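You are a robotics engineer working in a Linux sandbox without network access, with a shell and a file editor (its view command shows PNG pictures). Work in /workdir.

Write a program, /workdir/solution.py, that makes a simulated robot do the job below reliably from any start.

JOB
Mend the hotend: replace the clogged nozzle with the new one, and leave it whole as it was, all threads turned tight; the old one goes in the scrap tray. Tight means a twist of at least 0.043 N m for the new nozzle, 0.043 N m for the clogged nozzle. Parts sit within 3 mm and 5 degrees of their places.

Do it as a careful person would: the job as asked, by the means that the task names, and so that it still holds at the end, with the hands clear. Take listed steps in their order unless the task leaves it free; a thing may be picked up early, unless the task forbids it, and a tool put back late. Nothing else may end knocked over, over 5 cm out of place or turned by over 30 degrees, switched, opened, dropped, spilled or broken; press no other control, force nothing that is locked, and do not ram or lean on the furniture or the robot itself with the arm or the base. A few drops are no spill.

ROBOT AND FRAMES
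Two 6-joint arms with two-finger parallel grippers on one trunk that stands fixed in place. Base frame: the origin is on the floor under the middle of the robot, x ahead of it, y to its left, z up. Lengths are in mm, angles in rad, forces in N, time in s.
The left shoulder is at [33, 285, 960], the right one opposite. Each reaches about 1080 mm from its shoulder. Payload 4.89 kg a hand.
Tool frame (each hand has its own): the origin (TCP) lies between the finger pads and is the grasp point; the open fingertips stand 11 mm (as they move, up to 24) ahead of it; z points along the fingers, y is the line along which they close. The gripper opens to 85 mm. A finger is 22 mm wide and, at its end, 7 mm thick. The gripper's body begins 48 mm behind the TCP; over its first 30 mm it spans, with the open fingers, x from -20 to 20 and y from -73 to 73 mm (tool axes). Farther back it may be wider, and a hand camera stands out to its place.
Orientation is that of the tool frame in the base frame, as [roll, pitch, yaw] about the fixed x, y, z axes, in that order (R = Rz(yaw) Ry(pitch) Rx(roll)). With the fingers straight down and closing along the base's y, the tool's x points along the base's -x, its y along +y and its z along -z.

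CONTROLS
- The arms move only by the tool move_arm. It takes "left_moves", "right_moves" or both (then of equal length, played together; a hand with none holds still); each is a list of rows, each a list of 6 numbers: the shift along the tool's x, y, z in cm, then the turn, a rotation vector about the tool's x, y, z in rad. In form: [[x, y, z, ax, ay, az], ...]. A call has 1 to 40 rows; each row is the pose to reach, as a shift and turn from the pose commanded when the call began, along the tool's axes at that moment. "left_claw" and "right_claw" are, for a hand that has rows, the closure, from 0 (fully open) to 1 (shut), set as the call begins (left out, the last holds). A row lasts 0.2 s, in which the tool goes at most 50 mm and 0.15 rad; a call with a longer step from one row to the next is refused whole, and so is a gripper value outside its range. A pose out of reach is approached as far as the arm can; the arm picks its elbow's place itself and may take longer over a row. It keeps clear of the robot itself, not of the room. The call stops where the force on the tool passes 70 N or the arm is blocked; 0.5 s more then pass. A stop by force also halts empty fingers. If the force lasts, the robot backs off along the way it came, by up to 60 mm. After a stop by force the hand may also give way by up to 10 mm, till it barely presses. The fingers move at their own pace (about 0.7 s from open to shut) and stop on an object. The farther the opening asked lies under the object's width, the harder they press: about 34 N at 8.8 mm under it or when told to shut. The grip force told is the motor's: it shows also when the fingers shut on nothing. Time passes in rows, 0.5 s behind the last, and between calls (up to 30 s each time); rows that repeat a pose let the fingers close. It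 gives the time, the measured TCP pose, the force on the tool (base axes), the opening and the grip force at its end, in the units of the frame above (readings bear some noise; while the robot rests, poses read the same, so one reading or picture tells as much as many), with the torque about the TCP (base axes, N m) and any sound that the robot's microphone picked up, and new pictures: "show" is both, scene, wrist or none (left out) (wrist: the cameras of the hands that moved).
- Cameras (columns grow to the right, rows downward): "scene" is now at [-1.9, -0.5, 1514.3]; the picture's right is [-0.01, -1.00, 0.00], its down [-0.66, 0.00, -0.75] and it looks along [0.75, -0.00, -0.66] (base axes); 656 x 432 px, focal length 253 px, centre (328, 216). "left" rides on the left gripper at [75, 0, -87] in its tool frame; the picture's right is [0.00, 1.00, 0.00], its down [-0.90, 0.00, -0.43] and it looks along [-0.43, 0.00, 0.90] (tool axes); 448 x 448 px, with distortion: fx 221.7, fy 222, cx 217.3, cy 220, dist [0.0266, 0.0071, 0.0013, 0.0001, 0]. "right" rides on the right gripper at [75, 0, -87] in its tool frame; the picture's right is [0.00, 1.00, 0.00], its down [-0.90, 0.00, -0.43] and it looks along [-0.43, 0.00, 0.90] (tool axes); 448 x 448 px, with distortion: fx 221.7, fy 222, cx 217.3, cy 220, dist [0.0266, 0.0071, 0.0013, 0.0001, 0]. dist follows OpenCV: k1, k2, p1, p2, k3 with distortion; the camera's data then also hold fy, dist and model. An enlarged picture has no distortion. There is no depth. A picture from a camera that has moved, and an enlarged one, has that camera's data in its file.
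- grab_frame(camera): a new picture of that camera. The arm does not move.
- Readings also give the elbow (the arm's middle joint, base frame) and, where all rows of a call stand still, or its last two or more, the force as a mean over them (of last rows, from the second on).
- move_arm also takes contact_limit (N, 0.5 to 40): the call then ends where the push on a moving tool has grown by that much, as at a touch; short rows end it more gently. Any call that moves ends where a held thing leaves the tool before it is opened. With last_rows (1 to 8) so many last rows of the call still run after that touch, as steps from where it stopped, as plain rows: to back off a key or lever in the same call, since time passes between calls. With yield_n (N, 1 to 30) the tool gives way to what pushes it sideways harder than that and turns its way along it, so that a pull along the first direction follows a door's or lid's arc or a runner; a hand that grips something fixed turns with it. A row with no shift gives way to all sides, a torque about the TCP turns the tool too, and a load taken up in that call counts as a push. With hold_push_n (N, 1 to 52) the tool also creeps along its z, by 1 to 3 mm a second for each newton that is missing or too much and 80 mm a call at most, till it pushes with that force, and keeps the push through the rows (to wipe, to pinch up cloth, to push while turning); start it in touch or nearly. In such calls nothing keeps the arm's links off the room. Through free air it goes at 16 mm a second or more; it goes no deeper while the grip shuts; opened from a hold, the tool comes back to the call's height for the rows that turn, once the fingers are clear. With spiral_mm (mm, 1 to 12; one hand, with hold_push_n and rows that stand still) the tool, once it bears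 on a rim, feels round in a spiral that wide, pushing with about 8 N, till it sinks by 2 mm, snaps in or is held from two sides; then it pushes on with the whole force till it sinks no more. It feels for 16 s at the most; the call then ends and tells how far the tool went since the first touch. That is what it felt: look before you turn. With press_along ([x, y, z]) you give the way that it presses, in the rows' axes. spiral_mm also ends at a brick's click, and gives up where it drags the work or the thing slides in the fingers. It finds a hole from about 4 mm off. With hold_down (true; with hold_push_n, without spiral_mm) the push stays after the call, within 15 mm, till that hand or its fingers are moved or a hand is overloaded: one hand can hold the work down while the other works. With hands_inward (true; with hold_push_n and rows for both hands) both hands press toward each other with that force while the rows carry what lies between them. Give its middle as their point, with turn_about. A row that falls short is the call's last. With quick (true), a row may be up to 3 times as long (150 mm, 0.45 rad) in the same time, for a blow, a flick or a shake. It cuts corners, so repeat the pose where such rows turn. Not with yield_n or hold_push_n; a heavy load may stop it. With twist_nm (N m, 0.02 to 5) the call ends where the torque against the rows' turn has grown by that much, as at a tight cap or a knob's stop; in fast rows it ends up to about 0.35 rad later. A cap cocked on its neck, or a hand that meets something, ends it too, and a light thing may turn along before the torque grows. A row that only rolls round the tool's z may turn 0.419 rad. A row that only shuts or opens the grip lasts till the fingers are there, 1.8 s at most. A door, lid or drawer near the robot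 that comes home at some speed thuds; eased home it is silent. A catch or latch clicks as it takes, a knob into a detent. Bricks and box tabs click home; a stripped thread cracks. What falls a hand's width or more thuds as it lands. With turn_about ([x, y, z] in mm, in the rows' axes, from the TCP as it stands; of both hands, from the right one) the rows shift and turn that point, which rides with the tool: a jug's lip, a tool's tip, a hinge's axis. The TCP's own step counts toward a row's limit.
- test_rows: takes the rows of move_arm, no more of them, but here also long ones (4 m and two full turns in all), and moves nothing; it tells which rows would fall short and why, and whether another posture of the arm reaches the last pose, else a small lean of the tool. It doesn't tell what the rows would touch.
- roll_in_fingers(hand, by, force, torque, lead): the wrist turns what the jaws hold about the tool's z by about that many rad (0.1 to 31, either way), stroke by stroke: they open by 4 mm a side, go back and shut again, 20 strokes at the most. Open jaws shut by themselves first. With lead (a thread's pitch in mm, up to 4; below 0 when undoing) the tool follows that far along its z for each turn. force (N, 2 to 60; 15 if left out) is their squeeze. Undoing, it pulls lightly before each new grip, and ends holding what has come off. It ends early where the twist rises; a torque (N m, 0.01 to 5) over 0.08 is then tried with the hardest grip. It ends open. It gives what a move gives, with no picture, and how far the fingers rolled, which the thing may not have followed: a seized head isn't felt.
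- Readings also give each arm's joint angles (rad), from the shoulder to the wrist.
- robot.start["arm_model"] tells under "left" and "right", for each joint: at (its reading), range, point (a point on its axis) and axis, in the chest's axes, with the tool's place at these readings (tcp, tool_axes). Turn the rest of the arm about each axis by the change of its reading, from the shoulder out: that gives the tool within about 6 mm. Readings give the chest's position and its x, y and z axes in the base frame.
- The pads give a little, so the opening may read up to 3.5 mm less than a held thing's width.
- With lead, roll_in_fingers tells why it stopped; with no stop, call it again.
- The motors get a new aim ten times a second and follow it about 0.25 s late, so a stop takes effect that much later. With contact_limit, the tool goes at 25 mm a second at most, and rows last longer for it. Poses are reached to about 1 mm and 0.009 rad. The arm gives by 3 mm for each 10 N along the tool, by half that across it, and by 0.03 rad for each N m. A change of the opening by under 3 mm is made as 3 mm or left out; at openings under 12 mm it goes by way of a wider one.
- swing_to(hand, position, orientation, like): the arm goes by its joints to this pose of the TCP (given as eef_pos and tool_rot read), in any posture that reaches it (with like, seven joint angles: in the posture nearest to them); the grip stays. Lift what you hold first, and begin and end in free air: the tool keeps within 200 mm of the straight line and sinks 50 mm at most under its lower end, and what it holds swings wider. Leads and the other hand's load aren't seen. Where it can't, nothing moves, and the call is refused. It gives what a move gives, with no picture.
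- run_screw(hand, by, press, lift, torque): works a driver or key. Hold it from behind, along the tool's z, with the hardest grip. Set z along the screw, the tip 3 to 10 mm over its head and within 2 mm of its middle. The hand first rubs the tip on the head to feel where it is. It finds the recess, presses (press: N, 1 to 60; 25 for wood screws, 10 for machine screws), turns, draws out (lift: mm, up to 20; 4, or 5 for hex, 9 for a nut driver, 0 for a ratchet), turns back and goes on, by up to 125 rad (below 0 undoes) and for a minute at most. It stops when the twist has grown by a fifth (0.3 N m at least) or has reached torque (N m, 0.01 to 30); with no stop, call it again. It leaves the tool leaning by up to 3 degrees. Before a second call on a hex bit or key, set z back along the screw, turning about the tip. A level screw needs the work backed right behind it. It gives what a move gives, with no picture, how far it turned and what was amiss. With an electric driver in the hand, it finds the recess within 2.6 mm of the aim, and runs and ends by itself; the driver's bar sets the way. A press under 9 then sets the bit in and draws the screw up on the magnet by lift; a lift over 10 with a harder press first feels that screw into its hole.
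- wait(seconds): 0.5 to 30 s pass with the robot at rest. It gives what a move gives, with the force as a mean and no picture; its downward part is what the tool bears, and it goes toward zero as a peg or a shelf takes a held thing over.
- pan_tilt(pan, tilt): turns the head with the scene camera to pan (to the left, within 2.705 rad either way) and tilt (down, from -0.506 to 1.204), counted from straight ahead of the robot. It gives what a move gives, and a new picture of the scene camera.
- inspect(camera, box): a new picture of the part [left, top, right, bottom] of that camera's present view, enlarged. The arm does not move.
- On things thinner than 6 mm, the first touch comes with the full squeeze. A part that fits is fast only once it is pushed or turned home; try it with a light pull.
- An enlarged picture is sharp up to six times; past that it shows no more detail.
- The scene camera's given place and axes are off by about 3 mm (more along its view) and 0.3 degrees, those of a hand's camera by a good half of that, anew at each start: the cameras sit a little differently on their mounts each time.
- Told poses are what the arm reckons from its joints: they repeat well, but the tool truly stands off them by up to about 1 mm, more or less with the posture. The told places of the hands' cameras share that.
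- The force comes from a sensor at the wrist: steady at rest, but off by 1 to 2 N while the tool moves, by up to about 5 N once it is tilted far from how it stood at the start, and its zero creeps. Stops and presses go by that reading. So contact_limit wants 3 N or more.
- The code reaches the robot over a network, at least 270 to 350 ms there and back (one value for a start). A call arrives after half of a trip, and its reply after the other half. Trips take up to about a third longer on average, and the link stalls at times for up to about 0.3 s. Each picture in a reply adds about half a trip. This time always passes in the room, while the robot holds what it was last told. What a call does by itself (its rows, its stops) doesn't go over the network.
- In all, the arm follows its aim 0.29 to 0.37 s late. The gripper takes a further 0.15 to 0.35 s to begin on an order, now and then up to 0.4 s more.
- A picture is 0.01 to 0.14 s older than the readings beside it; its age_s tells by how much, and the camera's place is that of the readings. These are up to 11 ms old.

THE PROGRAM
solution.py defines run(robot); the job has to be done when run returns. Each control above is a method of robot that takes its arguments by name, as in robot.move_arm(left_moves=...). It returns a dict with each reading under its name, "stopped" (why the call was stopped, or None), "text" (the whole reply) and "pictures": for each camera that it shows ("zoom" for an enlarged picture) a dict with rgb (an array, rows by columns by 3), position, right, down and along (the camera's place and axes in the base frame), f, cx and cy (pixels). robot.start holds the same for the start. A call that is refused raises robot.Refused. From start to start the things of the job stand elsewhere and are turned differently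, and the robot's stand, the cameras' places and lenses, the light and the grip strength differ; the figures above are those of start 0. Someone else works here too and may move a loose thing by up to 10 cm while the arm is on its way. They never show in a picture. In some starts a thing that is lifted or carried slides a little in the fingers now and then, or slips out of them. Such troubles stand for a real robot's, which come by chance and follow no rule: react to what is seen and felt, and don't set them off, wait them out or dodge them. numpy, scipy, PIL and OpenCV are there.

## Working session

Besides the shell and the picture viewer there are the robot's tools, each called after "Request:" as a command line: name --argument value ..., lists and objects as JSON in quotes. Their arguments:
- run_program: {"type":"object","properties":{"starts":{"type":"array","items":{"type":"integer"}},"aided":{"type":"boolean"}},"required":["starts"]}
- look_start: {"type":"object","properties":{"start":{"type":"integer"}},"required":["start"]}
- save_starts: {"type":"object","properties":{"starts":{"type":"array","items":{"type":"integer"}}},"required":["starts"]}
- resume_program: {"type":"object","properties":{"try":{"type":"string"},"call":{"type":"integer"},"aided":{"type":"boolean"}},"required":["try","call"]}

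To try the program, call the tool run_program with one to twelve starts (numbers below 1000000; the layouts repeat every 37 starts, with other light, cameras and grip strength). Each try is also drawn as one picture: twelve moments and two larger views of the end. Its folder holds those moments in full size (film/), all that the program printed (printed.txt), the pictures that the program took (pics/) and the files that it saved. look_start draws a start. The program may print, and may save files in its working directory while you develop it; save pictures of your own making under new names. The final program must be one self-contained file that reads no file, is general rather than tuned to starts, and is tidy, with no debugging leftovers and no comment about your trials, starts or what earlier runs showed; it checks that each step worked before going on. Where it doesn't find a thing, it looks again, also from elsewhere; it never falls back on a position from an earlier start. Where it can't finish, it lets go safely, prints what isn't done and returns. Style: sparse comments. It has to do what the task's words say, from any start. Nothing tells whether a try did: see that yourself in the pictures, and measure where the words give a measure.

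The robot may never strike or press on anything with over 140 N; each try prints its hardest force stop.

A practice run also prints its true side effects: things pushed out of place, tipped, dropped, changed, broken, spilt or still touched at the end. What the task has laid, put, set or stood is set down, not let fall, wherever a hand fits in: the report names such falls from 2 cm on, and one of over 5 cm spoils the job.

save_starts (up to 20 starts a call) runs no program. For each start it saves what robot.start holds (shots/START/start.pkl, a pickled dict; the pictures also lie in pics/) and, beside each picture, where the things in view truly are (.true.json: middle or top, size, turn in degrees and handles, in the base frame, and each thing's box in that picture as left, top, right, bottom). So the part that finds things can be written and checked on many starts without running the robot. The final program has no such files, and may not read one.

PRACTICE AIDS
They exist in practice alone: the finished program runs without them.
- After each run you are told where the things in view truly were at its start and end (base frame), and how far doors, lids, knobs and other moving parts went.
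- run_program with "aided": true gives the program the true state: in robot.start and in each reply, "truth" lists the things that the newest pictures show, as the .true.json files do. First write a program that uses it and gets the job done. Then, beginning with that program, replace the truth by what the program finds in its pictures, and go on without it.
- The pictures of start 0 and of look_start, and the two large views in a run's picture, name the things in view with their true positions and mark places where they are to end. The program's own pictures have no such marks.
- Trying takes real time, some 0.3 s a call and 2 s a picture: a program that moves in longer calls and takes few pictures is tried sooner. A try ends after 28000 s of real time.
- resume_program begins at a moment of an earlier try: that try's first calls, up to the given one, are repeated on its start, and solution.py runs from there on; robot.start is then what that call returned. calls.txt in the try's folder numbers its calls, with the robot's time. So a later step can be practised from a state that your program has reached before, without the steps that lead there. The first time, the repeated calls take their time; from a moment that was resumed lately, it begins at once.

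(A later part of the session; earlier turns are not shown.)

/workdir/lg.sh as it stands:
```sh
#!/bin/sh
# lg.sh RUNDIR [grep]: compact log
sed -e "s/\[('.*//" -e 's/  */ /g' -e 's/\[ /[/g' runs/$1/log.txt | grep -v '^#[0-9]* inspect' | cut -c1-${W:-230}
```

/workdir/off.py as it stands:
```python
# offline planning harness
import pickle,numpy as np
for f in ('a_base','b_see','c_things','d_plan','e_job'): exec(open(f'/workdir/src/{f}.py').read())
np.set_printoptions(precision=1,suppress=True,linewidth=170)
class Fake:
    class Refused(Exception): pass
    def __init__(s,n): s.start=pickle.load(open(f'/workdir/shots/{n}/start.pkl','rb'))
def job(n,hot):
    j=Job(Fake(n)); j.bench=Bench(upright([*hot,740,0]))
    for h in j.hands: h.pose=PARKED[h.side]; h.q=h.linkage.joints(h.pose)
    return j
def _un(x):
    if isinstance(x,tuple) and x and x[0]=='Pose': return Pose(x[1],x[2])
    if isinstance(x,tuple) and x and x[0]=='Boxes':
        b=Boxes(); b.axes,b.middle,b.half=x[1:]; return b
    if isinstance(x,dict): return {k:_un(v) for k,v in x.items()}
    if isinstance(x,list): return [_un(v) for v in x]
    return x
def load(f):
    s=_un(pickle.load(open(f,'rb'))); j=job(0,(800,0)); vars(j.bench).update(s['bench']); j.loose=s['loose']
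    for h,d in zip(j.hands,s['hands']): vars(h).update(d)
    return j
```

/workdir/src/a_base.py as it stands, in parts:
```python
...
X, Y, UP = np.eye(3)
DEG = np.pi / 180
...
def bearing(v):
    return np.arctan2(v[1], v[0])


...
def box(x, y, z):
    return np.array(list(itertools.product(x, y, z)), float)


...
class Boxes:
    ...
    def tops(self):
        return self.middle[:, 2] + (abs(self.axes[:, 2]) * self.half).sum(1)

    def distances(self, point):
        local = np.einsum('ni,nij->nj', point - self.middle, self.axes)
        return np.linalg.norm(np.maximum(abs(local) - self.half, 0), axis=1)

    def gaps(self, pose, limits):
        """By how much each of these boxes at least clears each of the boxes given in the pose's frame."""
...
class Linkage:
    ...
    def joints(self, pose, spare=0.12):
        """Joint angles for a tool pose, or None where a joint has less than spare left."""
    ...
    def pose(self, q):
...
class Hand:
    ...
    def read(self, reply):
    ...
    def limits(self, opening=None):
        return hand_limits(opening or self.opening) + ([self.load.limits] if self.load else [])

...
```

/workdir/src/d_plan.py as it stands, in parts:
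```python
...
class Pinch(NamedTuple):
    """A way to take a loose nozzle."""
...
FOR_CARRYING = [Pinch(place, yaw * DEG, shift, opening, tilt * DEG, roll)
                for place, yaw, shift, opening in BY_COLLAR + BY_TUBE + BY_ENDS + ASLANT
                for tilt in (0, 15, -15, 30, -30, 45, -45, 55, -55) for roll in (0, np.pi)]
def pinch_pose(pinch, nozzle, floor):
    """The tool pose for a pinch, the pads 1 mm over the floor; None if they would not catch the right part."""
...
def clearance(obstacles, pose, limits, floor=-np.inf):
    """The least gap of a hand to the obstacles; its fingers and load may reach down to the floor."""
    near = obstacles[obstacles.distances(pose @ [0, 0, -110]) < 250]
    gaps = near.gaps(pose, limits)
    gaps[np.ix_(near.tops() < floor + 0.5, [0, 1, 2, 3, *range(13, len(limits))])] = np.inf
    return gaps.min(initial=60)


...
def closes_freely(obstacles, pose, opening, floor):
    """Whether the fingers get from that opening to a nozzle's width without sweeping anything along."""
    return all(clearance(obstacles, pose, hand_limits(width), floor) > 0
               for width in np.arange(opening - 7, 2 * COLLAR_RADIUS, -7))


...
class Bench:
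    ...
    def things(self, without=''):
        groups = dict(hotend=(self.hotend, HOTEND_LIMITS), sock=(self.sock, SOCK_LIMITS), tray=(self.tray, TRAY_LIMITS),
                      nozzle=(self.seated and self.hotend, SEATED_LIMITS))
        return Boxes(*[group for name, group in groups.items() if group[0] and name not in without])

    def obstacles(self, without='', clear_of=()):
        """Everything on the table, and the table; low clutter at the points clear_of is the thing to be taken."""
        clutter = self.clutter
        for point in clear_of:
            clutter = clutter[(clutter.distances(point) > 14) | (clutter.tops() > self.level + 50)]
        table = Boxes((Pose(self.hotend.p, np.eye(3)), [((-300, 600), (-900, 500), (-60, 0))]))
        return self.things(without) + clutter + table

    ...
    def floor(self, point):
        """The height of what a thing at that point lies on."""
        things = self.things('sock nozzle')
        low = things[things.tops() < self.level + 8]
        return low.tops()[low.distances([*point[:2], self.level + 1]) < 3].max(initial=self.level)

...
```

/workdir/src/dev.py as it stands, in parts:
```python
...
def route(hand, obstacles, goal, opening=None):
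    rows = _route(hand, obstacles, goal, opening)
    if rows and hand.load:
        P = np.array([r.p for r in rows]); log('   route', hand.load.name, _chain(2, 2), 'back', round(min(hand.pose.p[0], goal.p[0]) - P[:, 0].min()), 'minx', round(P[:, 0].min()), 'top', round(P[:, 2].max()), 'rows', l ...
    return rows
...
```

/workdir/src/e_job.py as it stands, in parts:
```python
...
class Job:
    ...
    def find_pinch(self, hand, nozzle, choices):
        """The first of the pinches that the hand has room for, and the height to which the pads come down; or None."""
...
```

Request:
run_program --starts '[138,147]' --aided true

```text
start 138: the program ran to its end; ended at 340 s after 83 calls; force stops 0; side effects: none; picture: runs/029_start138/film.png
truly, at the start (base frame, mm): new nozzle middle [850.0, -68.0, 751.0], turned -101.0 degrees; silicone sock middle [823.0, -52.0, 811.0], turned -90.0 degrees; scrap top [938.0, -133.0, 744.0], turned -107.0 degrees; bearing pack middle [783.0, -302.0, 748.0], turned -6.0 degrees; brown mailer left inner wall middle [784.0, -400.0, 741.0], turned to 0.0 degrees (shut 90.0, open 0.0); brown mailer left front ear middle [704.0, -474.0, 741.0], turned to -0.0 degrees (shut 90.0, open 0.0); brown mailer left wall top middle [784.0, -432.0, 741.0], turned to 0.0 degrees (shut 90.0, open 0.0); brown mailer left outer wall middle [784.0, -464.0, 741.0], turned to -0.0 degrees (shut 90.0, open 0.0); brown mailer left back ear middle [864.0, -474.0, 741.0], turned to 0.0 degrees (shut 90.0, open 0.0); brown mailer front wall middle [703.0, -582.0, 741.0], turned to 0.0 degrees (shut 90.0, open 0.0); brown mailer middle [784.0, -582.0, 741.0], turned -90.0 degrees; brown mailer back wall middle [866.0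, -582.0, 741.0], turned to -0.0 degrees (shut 90.0, open 0.0); brown mailer left lid wing middle [946.0, -484.0, 741.0], turned to 0.0 degrees (shut 90.0, open 0.0)
truly, at the end (base frame, mm): new nozzle middle [850.0, -68.0, 751.0], turned -101.0 degrees; silicone sock middle [745.0, -167.0, 750.0], turned -90.0 degrees; scrap top [938.0, -133.0, 744.0], turned -107.0 degrees; brown mailer front wall middle [703.0, -582.0, 741.0], turned to 0.0 degrees (shut 90.0, open 0.0); brown mailer left front ear middle [704.0, -474.0, 741.0], turned to -0.0 degrees (shut 90.0, open 0.0); brown mailer right front ear middle [704.0, -690.0, 741.0], turned to -0.0 degrees (shut 90.0, open 0.0); brown mailer middle [784.0, -582.0, 741.0], turned -90.0 degrees; brown mailer left outer wall middle [784.0, -464.0, 741.0], turned to -0.0 degrees (shut 90.0, open 0.0); brown mailer right outer wall middle [784.0, -700.0, 741.0], turned to -0.0 degrees (shut 90.0, open 0.0); brown mailer left wall top middle [784.0, -432.0, 741.0], turned to 0.0 degrees (shut 90.0, open 0.0); brown mailer left inner wall middle [784.0, -400.0, 741.0], turned to 0.0 degrees (shut 90.0, open 0.0)
truly, parts that move: brown mailer left inner wall turns from 90 (shut) to 0 (open) degrees: 0 at the start, 0 to 0 on the way, 0 at the end; brown mailer left front ear turns from 90 (shut) to 0 (open) degrees: -0 at the start, -0 to -0 on the way, -0 at the end; brown mailer left wall top turns from 90 (shut) to 0 (open) degrees: 0 at the start, 0 to 0 on the way, 0 at the end; brown mailer left outer wall turns from 90 (shut) to 0 (open) degrees: -0 at the start, -0 to -0 on the way, -0 at the end; brown mailer left back ear turns from 90 (shut) to 0 (open) degrees: 0 at the start, 0 to 0 on the way, 0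 at the end; brown mailer front wall turns from 90 (shut) to 0 (open) degrees: 0 at the start, 0 to 0 on the way, 0 at the end; brown mailer back wall turns from 90 (shut) to 0 (open) degrees: -0 at the start, -0 to -0 on the way, -0 at the end; brown mailer left lid wing turns from 90 (shut) to 0 (open) degrees: 0 at the start, 0 to 0 on the way, 0 at the end
fit_new: no free way for the right arm
fit_new: no free way for the right arm
fit_new: no free way for the right arm
fit_new: no free way for the right arm
fit_new: no free way for the right arm
fit_new: no free way for the right arm
Not done: screw the new nozzle in tight; put the sock back on

start 147: the program ran to its end; ended at 650 s after 162 calls; force stops 0; side effects: none; picture: runs/029_start147/film.png
truly, at the start (base frame, mm): new nozzle middle [851.0, -27.0, 751.0], turned 108.0 degrees; silicone sock middle [823.0, -52.0, 811.0], turned -90.0 degrees; scrap top [928.0, -155.0, 744.0], turned -64.0 degrees; bearing pack middle [783.0, -302.0, 748.0], turned -6.0 degrees; brown mailer left front ear middle [704.0, -474.0, 741.0], turned to -0.0 degrees (shut 90.0, open 0.0); brown mailer left inner wall middle [784.0, -400.0, 741.0], turned to 0.0 degrees (shut 90.0, open 0.0); brown mailer left wall top middle [784.0, -432.0, 741.0], turned to 0.0 degrees (shut 90.0, open 0.0); brown mailer left outer wall middle [784.0, -464.0, 741.0], turned to -0.0 degrees (shut 90.0, open 0.0)
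truly, at the end (base frame, mm): new nozzle middle [823.0, -52.0, 807.0], turned 137.0 degrees; silicone sock middle [823.0, -52.0, 811.0], turned -90.0 degrees; scrap top [928.0, -155.0, 744.0], turned -64.0 degrees; brown mailer front wall middle [703.0, -582.0, 741.0], turned to 0.0 degrees (shut 90.0, open 0.0); brown mailer left front ear middle [704.0, -474.0, 741.0], turned to -0.0 degrees (shut 90.0, open 0.0); brown mailer right front ear middle [704.0, -690.0, 741.0], turned to -0.0 degrees (shut 90.0, open 0.0); brown mailer middle [784.0, -582.0, 741.0], turned -90.0 degrees; brown mailer left outer wall middle [784.0, -464.0, 741.0], turned to -0.0 degrees (shut 90.0, open 0.0); brown mailer right outer wall middle [784.0, -700.0, 741.0], turned to -0.0 degrees (shut 90.0, open 0.0); brown mailer left wall top middle [784.0, -432.0, 741.0], turned to 0.0 degrees (shut 90.0, open 0.0); brown mailer right wall top middle [784.0, -732.0, 741.0], turned to 0.0 degrees (shut 90.0, open 0.0); brown mailer left inner wall middle [784.0, -400.0, 741.0], turned to 0.0 degrees (shut 90.0, open 0.0)
truly, parts that move: brown mailer left front ear turns from 90 (shut) to 0 (open) degrees: -0 at the start, -0 to -0 on the way, -0 at the end; brown mailer left inner wall turns from 90 (shut) to 0 (open) degrees: 0 at the start, 0 to 0 on the way, 0 at the end; brown mailer left wall top turns from 90 (shut) to 0 (open) degrees: 0 at the start, 0 to 0 on the way, 0 at the end; brown mailer left outer wall turns from 90 (shut) to 0 (open) degrees: -0 at the start, -0 to -0 on the way, -0 at the end; brown mailer front wall turns from 90 (shut) to 0 (open) degrees: 0 at the start, 0 to 0 on the way, 0 at the end; brown mailer right front ear turns from 90 (shut) to 0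 (open) degrees: -0 at the start, -0 to -0 on the way, -0 at the end; brown mailer right outer wall turns from 90 (shut) to 0 (open) degrees: -0 at the start, -0 to -0 on the way, -0 at the end; brown mailer right wall top turns from 90 (shut) to 0 (open) degrees: 0 at the start, 0 to 0 on the way, 0 at the end
fit_new: the fingers have no room at the new nozzle
fit_new: the fingers have no room at the new nozzle
fit_new: the right arm stopped: stopped in row 7 (right hand): the held thing left the tool; the commanded pose is now the measured one
fit_new: the new nozzle was not taken
The hotend is mended.
```

```bash
cd /workdir; ls runs/029_*/state*; cat > /tmp/t2.py <<'EOF'
exec(open('/workdir/off.py').read())
import glob,time
for d in ('138','147'):
    f=sorted(glob.glob(f'/workdir/runs/029_start{d}/state*'))[0]
    j=load(f); b=j.bench; nz=j.loose['new']
    print(f,b.hotend.p,round(bearing(b.hotend.R[:,0])/DEG,1),nz.p,round(bearing(nz.R[:,2])/DEG))
    c=b.clutter; k=c.distances(nz.p)<90
    print(' clutter',[(tuple((m[:2]-b.hotend.p[:2]).round().astype(int).tolist()),int(t-b.level)) for m,t in zip(c.middle[k],c.tops()[k])])
    for h in (j.right,j.left):
        plan=j.find_pinch(h,nz,FOR_CARRYING); print(' ',h.side,plan)
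        if plan:
            g=pinch_pose(plan[0],nz,plan[1]); r=route(h,j.obstacles(h),g+UP*38,max(plan[0].opening,40)); print('  ',g.p,h.linkage.joints(g+UP*38),r and len(r), h.pose.p)
EOF
python3 /tmp/t2.py;  W=150 ./lg.sh 029_start147 | sed -n '/spot_nozzle<fetch_new/,/sight_nozzle/p' | tail -52 | cut -c1-150
```

```text
runs/029_start138/state_050.pkl
runs/029_start138/state_053.pkl
runs/029_start138/state_064.pkl
runs/029_start147/state_050.pkl
runs/029_start147/state_053.pkl
runs/029_start147/state_072.pkl
/workdir/runs/029_start138/state_050.pkl [822.8 -51.2 739.8] 0.0 [854.4 -60.  751.3] -118
 clutter []
  right (Pinch(place=7.7, yaw=1.5707963267948966, shift=6, opening=46, tilt=-0.2617993877991494, roll=0), np.float64(744.8159370820455))
   [859.9 -71.7 771.8] [0.2 1.3 0.2 1.4 1.4 0.7] None [849.  -82.5 853.4]
  left None
/workdir/runs/029_start147/state_050.pkl [823.9 -52.  740.3] 0.1 [854.7 -34.8 751.7] 107
 clutter []
  right None
  left None
#79 320 R grip<pinch<take_any_way [844.2 0.7 810.1] F [-0.5 0.1 0.1] tz 0.05 o 17.7 0.0 
#80 323 R approach<lower<pinch [842. 0.8 779. ] F [0. -0.1 0.3] tz 0.04 o 17.7 0.0 
#81 326 R touch<lower<pinch [842.8 1. 768.5] F [-0.2 -0.1 1. ] tz 0.05 o 17.7 0.1 ['TOUCH'] 
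#82 327 R pinch<take_any_way<fetch_new [843. 1. 769.4] F [-0.1 0. 0.3] tz 0.04 o 17.7 0.1 
#83 329 R grip<pinch<take_any_way [843. 1.1 771.2] F [-0.6 0.3 2.7] tz 0.04 o 0.0 24.8 
!! TROUBLE ('the new nozzle was not taken',) pinch<take_any_way<fetch_new<insert
#84 wait recover<attempt 
#85 333 R recover<attempt [842.7 0.9 782.3] F [-0.4 -0.3 -0.5] tz 0.03 o 0.0 27.2 ['stopped in row 3 (right hand): the held thing left the tool; the c
#86 340 R travel<park<survey [480.8 -570.1 1020.6] F [0.6 0. -0.8] tz 0.03 o 0.0 28.3 
#87 grab_frame scene scene_views<survey<attempt 
#89 346 L face<overview<survey [801.3 80.5 977.6] F [-0.1 0.4 -0.4] tz -0.04 o 85.2 0.0 
#91 351 L travel<park<survey [481.4 451. 1020.3] F [0.6 -0.4 0.3] tz -0.01 o 85.2 0.0 
#92 357 R face<overview<survey [819.2 -176.3 983.6] F [-0.1 -1.3 -0.3] tz 0.06 o 59.2 0.0 
 fit find_tray<chart [88, 90, 93] [928.1 -156. 740.3] moved [0.2 1. -0. ] turn 0.6 share 0.76
#94 361 R face<spot_nozzle<fetch_new [826.6 -10.6 859.8] F [-0.3 -1. 0.1] tz 0.11 o 59.2 0.1 
 fit nozzle_near<spot_nozzle [95] [885.1 10.7 746.8] moved [0.5 0.3 -0. ] turn 3.2 share 0.99
 fit nozzle_near<spot_nozzle [95] [882.2 4.5 766.8] moved [2. -0.6 -0. ] turn 0.0 share 0.63
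 fit nozzle_near<spot_nozzle [95] [885.1 10.7 746.8] moved [-0. -0. -0.] turn 0.8 share 0.99
 fit nozzle_near<spot_nozzle [95] [882.2 4.5 766.8] moved [1.6 -0.9 -0. ] turn 0.0 share 0.63
#96 364 R travel<pinch<take_any_way [880.7 13.6 806.2] F [-0.4 -1. 0.4] tz 0.15 o 40.5 0.0 
 fit nozzle_near<pinch [97] [884.8 10.5 746.8] moved [0.4 -0.3 -0. ] turn 4.0 share 0.96
 fit nozzle_near<pinch [97] [884.8 10.5 746.8] moved [0. 0. -0.] turn 0.6 share 0.96
#98 367 R grip<pinch<take_any_way [880.7 13.6 806.2] F [-0.2 -1. 0.5] tz 0.13 o 27.2 0.1 
#99 370 R approach<lower<pinch [880.4 14.1 773.7] F [0. -0.9 0.7] tz 0.11 o 27.2 0.0 
#100 373 R touch<lower<pinch [880.5 13.9 766.3] F [0. -1. 1.3] tz 0.12 o 27.2 0.1 ['TOUCH'] 
#101 374 R pinch<take_any_way<fetch_new [880.6 14. 767.2] F [-0.3 -0.9 0.7] tz 0.12 o 27.2 0.0 
#102 376 R grip<pinch<take_any_way [880.6 14. 767.2] F [-0.1 -0.8 0.5] tz 0.1 o 12.8 34.3 
#103 378 R shift<pinch<take_any_way [880.3 13.8 807.5] F [-0.1 -0.6 -0.5] tz 0.07 o 12.8 34.2 
 route new carry<lay_out back 0 minx 709 top 890 rows 35
#104 386 R carry<lay_out<fetch_new [709.4 -44.5 802. ] F [0.7 1.7 -0.9] tz 0.14 o 12.8 34.7 
#105 389 R approach<lower<set_down [709.1 -43.3 780.2] F [1.3 1.6 -0.4] tz 0.14 o 12.8 34.9 
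#106 392 R touch<lower<set_down [709.4 -43.6 766.8] F [0.6 1.9 0.2] tz 0.16 o 12.8 35.2 ['TOUCH'] 
#107 394 R let_go<set_down<lay_out [709.4 -43.6 766.8] F [1.1 1.8 -0.3] tz 0.16 o 26.9 0.0 
#108 397 R shift<set_down<lay_out [709.3 -43.7 812. ] F [0.7 1.7 -1.4] tz 0.13 o 26.9 0.0 
#109 400 R face<spot_nozzle<fetch_new [697.5 -69.9 855.5] F [1.1 0.6 -0.7] tz 0.05 o 59.7 0.1 
 fit nozzle_near<spot_nozzle [110] [706. -42.6 746.7] moved [-0.6 0.2 -0.1] turn 4.3 share 0.95
 fit nozzle_near<spot_nozzle [110] [706. -42.6 746.7] moved [0. 0. -0.1] turn 0.4 share 0.95
#111 410 R travel<pinch<fetch_new [697.1 -39.8 810.2] F [0.6 -1.4 1.3] tz 0.17 o 39.6 0.0 
#112 412 R travel<pinch<fetch_new [696.8 -40.7 803.5] F [0.6 -1.6 1.1] tz 0.19 o 39.6 0.1 
 fit nozzle_near<pinch [113] [705.2 -43. 746.8] moved [-0.4 0.1 -0. ] turn 4.4 share 0.97
 fit nozzle_near<pinch [113] [705.2 -43. 746.8] moved [0. -0. -0.] turn 0.6 share 0.96
#114 414 R grip<pinch<fetch_new [696.8 -40.6 803.6] F [0.8 -1.6 0.6] tz 0.19 o 26.9 0.1 
#115 417 R approach<lower<pinch [697. -40.6 772.6] F [0.1 -1.6 1.1] tz 0.21 o 26.9 0.0 
#116 420 R touch<lower<pinch [696. -40.6 765. ] F [0.5 -2.1 1.3] tz 0.23 o 26.9 0.0 ['TOUCH'] 
#117 421 R pinch<fetch_new<insert [696. -40.7 765.6] F [0.4 -2. 1.1] tz 0.25 o 26.9 0.1 
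#118 423 R grip<pinch<fetch_new [696.1 -40.7 765.8] F [0.1 -1.8 0.5] tz 0.21 o 12.8 34.2 
#119 425 R shift<pinch<fetch_new [696.3 -40.5 805.9] F [0.3 -1.8 0.1] tz 0.18 o 12.8 34.6 
 route new travel<insert back 0 minx 696 top 890 rows 28
#120 432 R travel<insert<fit_new [808.2 -63.5 876.9] F [1.6 -1.6 0.3] tz 0.24 o 12.8 34.8 
#121 434 R approach<insert<fit_new [808.3 -63.5 858.1] F [1.2 -1.8 0.3] tz 0.23 o 12.8 34.4 
#122 440 L face<insert<fit_new [785.5 2.2 871.3] F [-1.5 0.5 1.1] tz 0.01 o 85.2 0.1 
 fit sight_nozzle<insert [123] [823.6 -51.8 740.6] moved [-0.4 0.1 0.3] turn 0.0 share 0.87
```

```bash
cd /workdir; cat > /tmp/t3.py <<'EOF'
exec(open('/workdir/off.py').read())
import glob,time
def table(j,nz,choices,lim=-1):
    b=j.bench; level=b.floor(nz.p)
    for h in (j.right,j.left):
        obs=j.obstacles(h,clear_of=nz@box([0],[0],(-6,6,20)))
        for p in choices:
            g=pinch_pose(p,nz,level)
            if not g: continue
            reach=all(h.linkage.joints(g+UP*z) is not None for z in (0,40))
            m=min(clearance(obs,g+UP*z,h.limits(p.opening),level) for z in (0,20,40))
            if m>lim and reach:
                r=route(h,j.obstacles(h),g+UP*38,max(p.opening,40))
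                print(' ',h.side,[round(float(v),1) for v in (p.place,p.yaw/DEG,p.shift,p.opening,p.tilt/DEG,p.roll)],'margin',round(m,1),'closes',closes_freely(obs,g,p.opening,level),'route',bool(r),'elbow',round(h.linkage.joints(g+UP*40)[2],2))
if __name__=='__main__':
  for d in ('138','147'):
    f=sorted(glob.glob(f'/workdir/runs/029_start{d}/state*'))[0]
    j=load(f); nz=j.loose['new']; print(d)
    table(j,nz,FOR_CARRYING)
EOF
python3 /tmp/t3.py; W=150 ./lg.sh 029_start147 | sed -n '/^#6[0-9] /,/^#79/p' | tail -22
```

```text
138
  right [7.7, 90.0, 0.0, 46.0, 0.0, 0.0] margin 7.0 closes False route True elbow 0.75
  right [7.7, 90.0, 0.0, 46.0, 0.0, 3.1] margin 7.0 closes False route True elbow 0.75
  right [7.7, 90.0, 0.0, 46.0, 15.0, 0.0] margin 1.7 closes False route True elbow 0.98
  right [7.7, 90.0, 0.0, 46.0, 15.0, 3.1] margin 1.7 closes False route True elbow 0.98
  right [7.7, 90.0, 0.0, 46.0, -15.0, 0.0] margin 9.9 closes False route True elbow 0.31
  right [7.7, 90.0, 0.0, 46.0, -15.0, 3.1] margin 9.9 closes False route False elbow 0.31
  right [7.7, 90.0, -6.0, 46.0, 0.0, 0.0] margin 7.0 closes False route True elbow 0.77
  right [7.7, 90.0, -6.0, 46.0, 0.0, 3.1] margin 7.0 closes False route True elbow 0.77
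  right [7.7, 90.0, -6.0, 46.0, 15.0, 0.0] margin 1.7 closes False route True elbow 1.0
  right [7.7, 90.0, -6.0, 46.0, 15.0, 3.1] margin 1.7 closes False route True elbow 1.0
  right [7.7, 90.0, -6.0, 46.0, -15.0, 0.0] margin 7.3 closes False route True elbow 0.37
  right [7.7, 90.0, -6.0, 46.0, -15.0, 3.1] margin 7.3 closes False route True elbow 0.37
  right [7.7, 90.0, 6.0, 46.0, 0.0, 0.0] margin 7.0 closes False route True elbow 0.72
  right [7.7, 90.0, 6.0, 46.0, 0.0, 3.1] margin 7.0 closes False route True elbow 0.72
  right [7.7, 90.0, 6.0, 46.0, 15.0, 0.0] margin 1.7 closes False route True elbow 0.96
  right [7.7, 90.0, 6.0, 46.0, 15.0, 3.1] margin 1.7 closes False route True elbow 0.96
  right [7.7, 90.0, 6.0, 46.0, -15.0, 0.0] margin 10.8 closes True route False elbow 0.24
  right [7.7, 90.0, 6.0, 46.0, -15.0, 3.1] margin 10.8 closes True route False elbow 0.24
147
  right [20.0, 0.0, 0.0, 18.0, -15.0, 0.0] margin -0.4 closes True route True elbow 0.47
  right [20.0, 0.0, 0.0, 18.0, -15.0, 3.1] margin -0.4 closes True route True elbow 0.47
  right [7.7, 90.0, 0.0, 46.0, 0.0, 3.1] margin -0.6 closes False route True elbow 0.61
  right [7.7, 90.0, -6.0, 46.0, 0.0, 3.1] margin -0.6 closes False route True elbow 0.56
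  left [20.0, 0.0, 0.0, 18.0, -45.0, 0.0] margin -0.4 closes True route True elbow 1.18
#63 286 R face<spot_nozzle<fetch_new [827.7 -25.3 860.3] F [-0.7 -1.1 0.7] tz 0.12 o 59.7 0.0 
 fit nozzle_near<spot_nozzle [64] [853.9 -35. 751.6] moved [0.4 -0.5 -0.2] turn 3.8 share 0.96
 fit nozzle_near<spot_nozzle [64] [853.9 -35. 751.7] moved [0. 0.1 -0.2] turn 1.5 share 0.96
#65 290 R travel<pinch<take_any_way [845.2 -6.2 810. ] F [-0.6 -0.1 0. ] tz 0.07 o 39.6 0.1 
 fit nozzle_near<pinch [66] [853.9 -34.8 751.6] moved [0.3 -0.5 -0.2] turn 4.1 share 0.94
 fit nozzle_near<pinch [66] [853.9 -34.8 751.6] moved [-0. 0. -0.2] turn 2.7 share 0.94
#67 293 R grip<pinch<take_any_way [845.3 -6.2 810.1] F [-0.2 -0.1 -0.2] tz 0.06 o 11.6 0.1 
#68 296 R approach<lower<pinch [845.5 -6. 778.8] F [-0.4 -0.2 0.2] tz 0.07 o 11.6 0.0 
#69 299 R touch<lower<pinch [845.6 -6.2 769.9] F [-0.5 0. 1. ] tz 0.05 o 11.6 0.0 ['TOUCH'] 
#70 300 R pinch<take_any_way<fetch_new [845.7 -6.3 770.8] F [-0.4 0.1 0.3] tz 0.04 o 11.6 0.0 
#71 302 R grip<pinch<take_any_way [845.7 -6.4 771.1] F [-0.3 -0.3 0.6] tz 0.06 o 4.4 31.2 
#72 304 R shift<pinch<take_any_way [844.6 -6.2 805.6] F [-0.6 0. -0.3] tz 0.03 o 0.0 28.0 ['stopped in row 7 (right hand): the held thing left the too
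!! TROUBLE ('the right arm stopped: stopped in row 7 (right hand): the held thing left the tool; the commanded pose is now the measured one',) shift<p
#73 wait recover<attempt 
#74 309 R recover<attempt [844.5 -6.1 845.5] F [-0.7 -0.3 -0.6] tz 0.03 o 0.0 28.2 
#75 312 R face<spot_nozzle<fetch_new [833.8 -13.8 855.6] F [-0.1 -0.4 0.2] tz 0.06 o 59.7 0.1 
 fit nozzle_near<spot_nozzle [76] [854.4 -21. 751.8] moved [-1.2 -1.1 0. ] turn 5.9 share 0.77
 fit nozzle_near<spot_nozzle [76] [854.4 -21. 751.8] moved [0. 0. -0.] turn 1.9 share 0.77
#77 317 R travel<pinch<take_any_way [844.2 0.7 810. ] F [0. 0.2 0.1] tz 0.03 o 39.6 0.0 
 fit nozzle_near<pinch [78] [853.8 -20. 751.9] moved [0.2 -0.2 0.1] turn 2.7 share 0.66
 fit nozzle_near<pinch [78] [853.8 -20.1 751.8] moved [0. -0. 0.] turn 2.6 share 0.64
#79 320 R grip<pinch<take_any_way [844.2 0.7 810.1] F [-0.5 0.1 0.1] tz 0.05 o 17.7 0.0 
```

```bash
cd /workdir; cat > /tmp/t4.py <<'EOF'
exec(open('/tmp/t3.py').read().split("if __name__")[0])
f=sorted(glob.glob(f'/workdir/runs/029_start147/state*'))[0]
j=load(f); nz=j.loose['new']
C=[Pinch(place,yaw*DEG,shift,o,t*DEG,roll) for place,yaw,shift,o in [(20,0,0,12),(20,0,3,12),(23,0,0,12),(23,0,3,12),(20,0,6,12),(20,10,0,14),(20,-10,0,14),(7.7,80,0,46),(7.7,100,0,46),(7.7,75,0,46),(7.7,105,0,46),(7.7,90,6,42),(7.7,90,0,42)] for t in (0,15,-15,-22,30,-30,45,-45,55,-55) for roll in (0,np.pi)]
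table(j,nz,C,1.0)
b=j.bench;h=j.right; obs=j.obstacles(h)
def why(h,p):
    g=pinch_pose(p,nz,b.floor(nz.p))
    if not g: print('nopose',p); return
    G=b.things('sock tray').gaps(g,h.limits(p.opening)); G[0,:4]=99
    print(p,[(int(i),int(k),round(G[i,k],1)) for i,k in zip(*np.where(G<4))],[h.linkage.joints(g+UP*z) is not None for z in (0,40)])
for p in (Pinch(20,0,0,12,0,0),Pinch(20,0,6,12,0,0),Pinch(20,0,0,12,-15*DEG,0),Pinch(20,0,6,12,-15*DEG,0),Pinch(7.7,90*DEG,0,46,0,np.pi),Pinch(7.7,90*DEG,6,46,0,np.pi),Pinch(7.7,90*DEG,0,46,-15*DEG,np.pi)): why(h,p)
EOF
python3 /tmp/t4.py
```

```text
  right [20.0, 0.0, 3.0, 12.0, -15.0, 0.0] margin 3.3 closes True route True elbow 0.46
  right [20.0, 0.0, 3.0, 12.0, -15.0, 3.1] margin 3.3 closes True route True elbow 0.46
  right [23.0, 0.0, 0.0, 12.0, -15.0, 0.0] margin 3.1 closes True route True elbow 0.47
  right [23.0, 0.0, 0.0, 12.0, -15.0, 3.1] margin 3.1 closes True route True elbow 0.47
  right [23.0, 0.0, 0.0, 12.0, -22.0, 0.0] margin 1.6 closes True route True elbow 0.39
  right [23.0, 0.0, 0.0, 12.0, -22.0, 3.1] margin 1.6 closes True route True elbow 0.39
  right [23.0, 0.0, 3.0, 12.0, -15.0, 0.0] margin 5.0 closes True route True elbow 0.46
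  right [23.0, 0.0, 3.0, 12.0, -15.0, 3.1] margin 5.0 closes True route True elbow 0.46
  right [7.7, 100.0, 0.0, 46.0, 0.0, 3.1] margin 2.1 closes False route False elbow 0.61
  right [7.7, 105.0, 0.0, 46.0, 0.0, 0.0] margin 3.6 closes False route True elbow 0.61
  right [7.7, 105.0, 0.0, 46.0, 0.0, 3.1] margin 3.6 closes False route False elbow 0.61
  right [7.7, 105.0, 0.0, 46.0, -15.0, 0.0] margin 1.7 closes False route True elbow 1.02
  right [7.7, 105.0, 0.0, 46.0, -15.0, 3.1] margin 1.7 closes False route True elbow 1.02
  left [23.0, 0.0, 0.0, 12.0, -45.0, 0.0] margin 2.8 closes True route True elbow 1.19
  left [20.0, -10.0, 0.0, 14.0, -45.0, 0.0] margin 1.0 closes True route True elbow 1.09
Pinch(place=20, yaw=0, shift=0, opening=12, tilt=0, roll=0) [(2, 2, np.float64(1.9)), (3, 0, np.float64(3.8)), (3, 2, np.float64(3.9)), (4, 4, np.float64(0.7)), (4, 6, np.float64(-7.7))] [True, True]
Pinch(place=20, yaw=0, shift=6, opening=12, tilt=0, roll=0) [(4, 6, np.float64(-1.7))] [True, True]
Pinch(place=20, yaw=0, shift=0, opening=12, tilt=-0.2617993877991494, roll=0) [(2, 2, np.float64(0.5)), (3, 0, np.float64(2.8)), (3, 2, np.float64(2.5)), (4, 6, np.float64(3.1))] [True, True]
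nopose Pinch(place=20, yaw=0, shift=6, opening=12, tilt=-0.2617993877991494, roll=0)
Pinch(place=7.7, yaw=1.5707963267948966, shift=0, opening=46, tilt=0, roll=3.141592653589793) [(5, 1, np.float64(1.9)), (5, 5, np.float64(-0.6)), (5, 7, np.float64(-0.6))] [True, True]
Pinch(place=7.7, yaw=1.5707963267948966, shift=6, opening=46, tilt=0, roll=3.141592653589793) [(1, 1, np.float64(3.2)), (4, 7, np.float64(-1.4)), (5, 1, np.float64(-0.6)), (5, 5, np.float64(-0.6)), (5, 7, np.float64(-0.6))] [True, True]
Pinch(place=7.7, yaw=1.5707963267948966, shift=0, opening=46, tilt=-0.2617993877991494, roll=3.141592653589793) [(4, 5, np.float64(-2.9)), (4, 7, np.float64(-5.6)), (4, 8, np.float64(2.4)), (4, 9, np.float64(1.7)), (5, 1, np.float64(-0.6)), (5, 5, np.float64(-0.6)), (5, 7, np.float64(-0.6))] [True, True]
```

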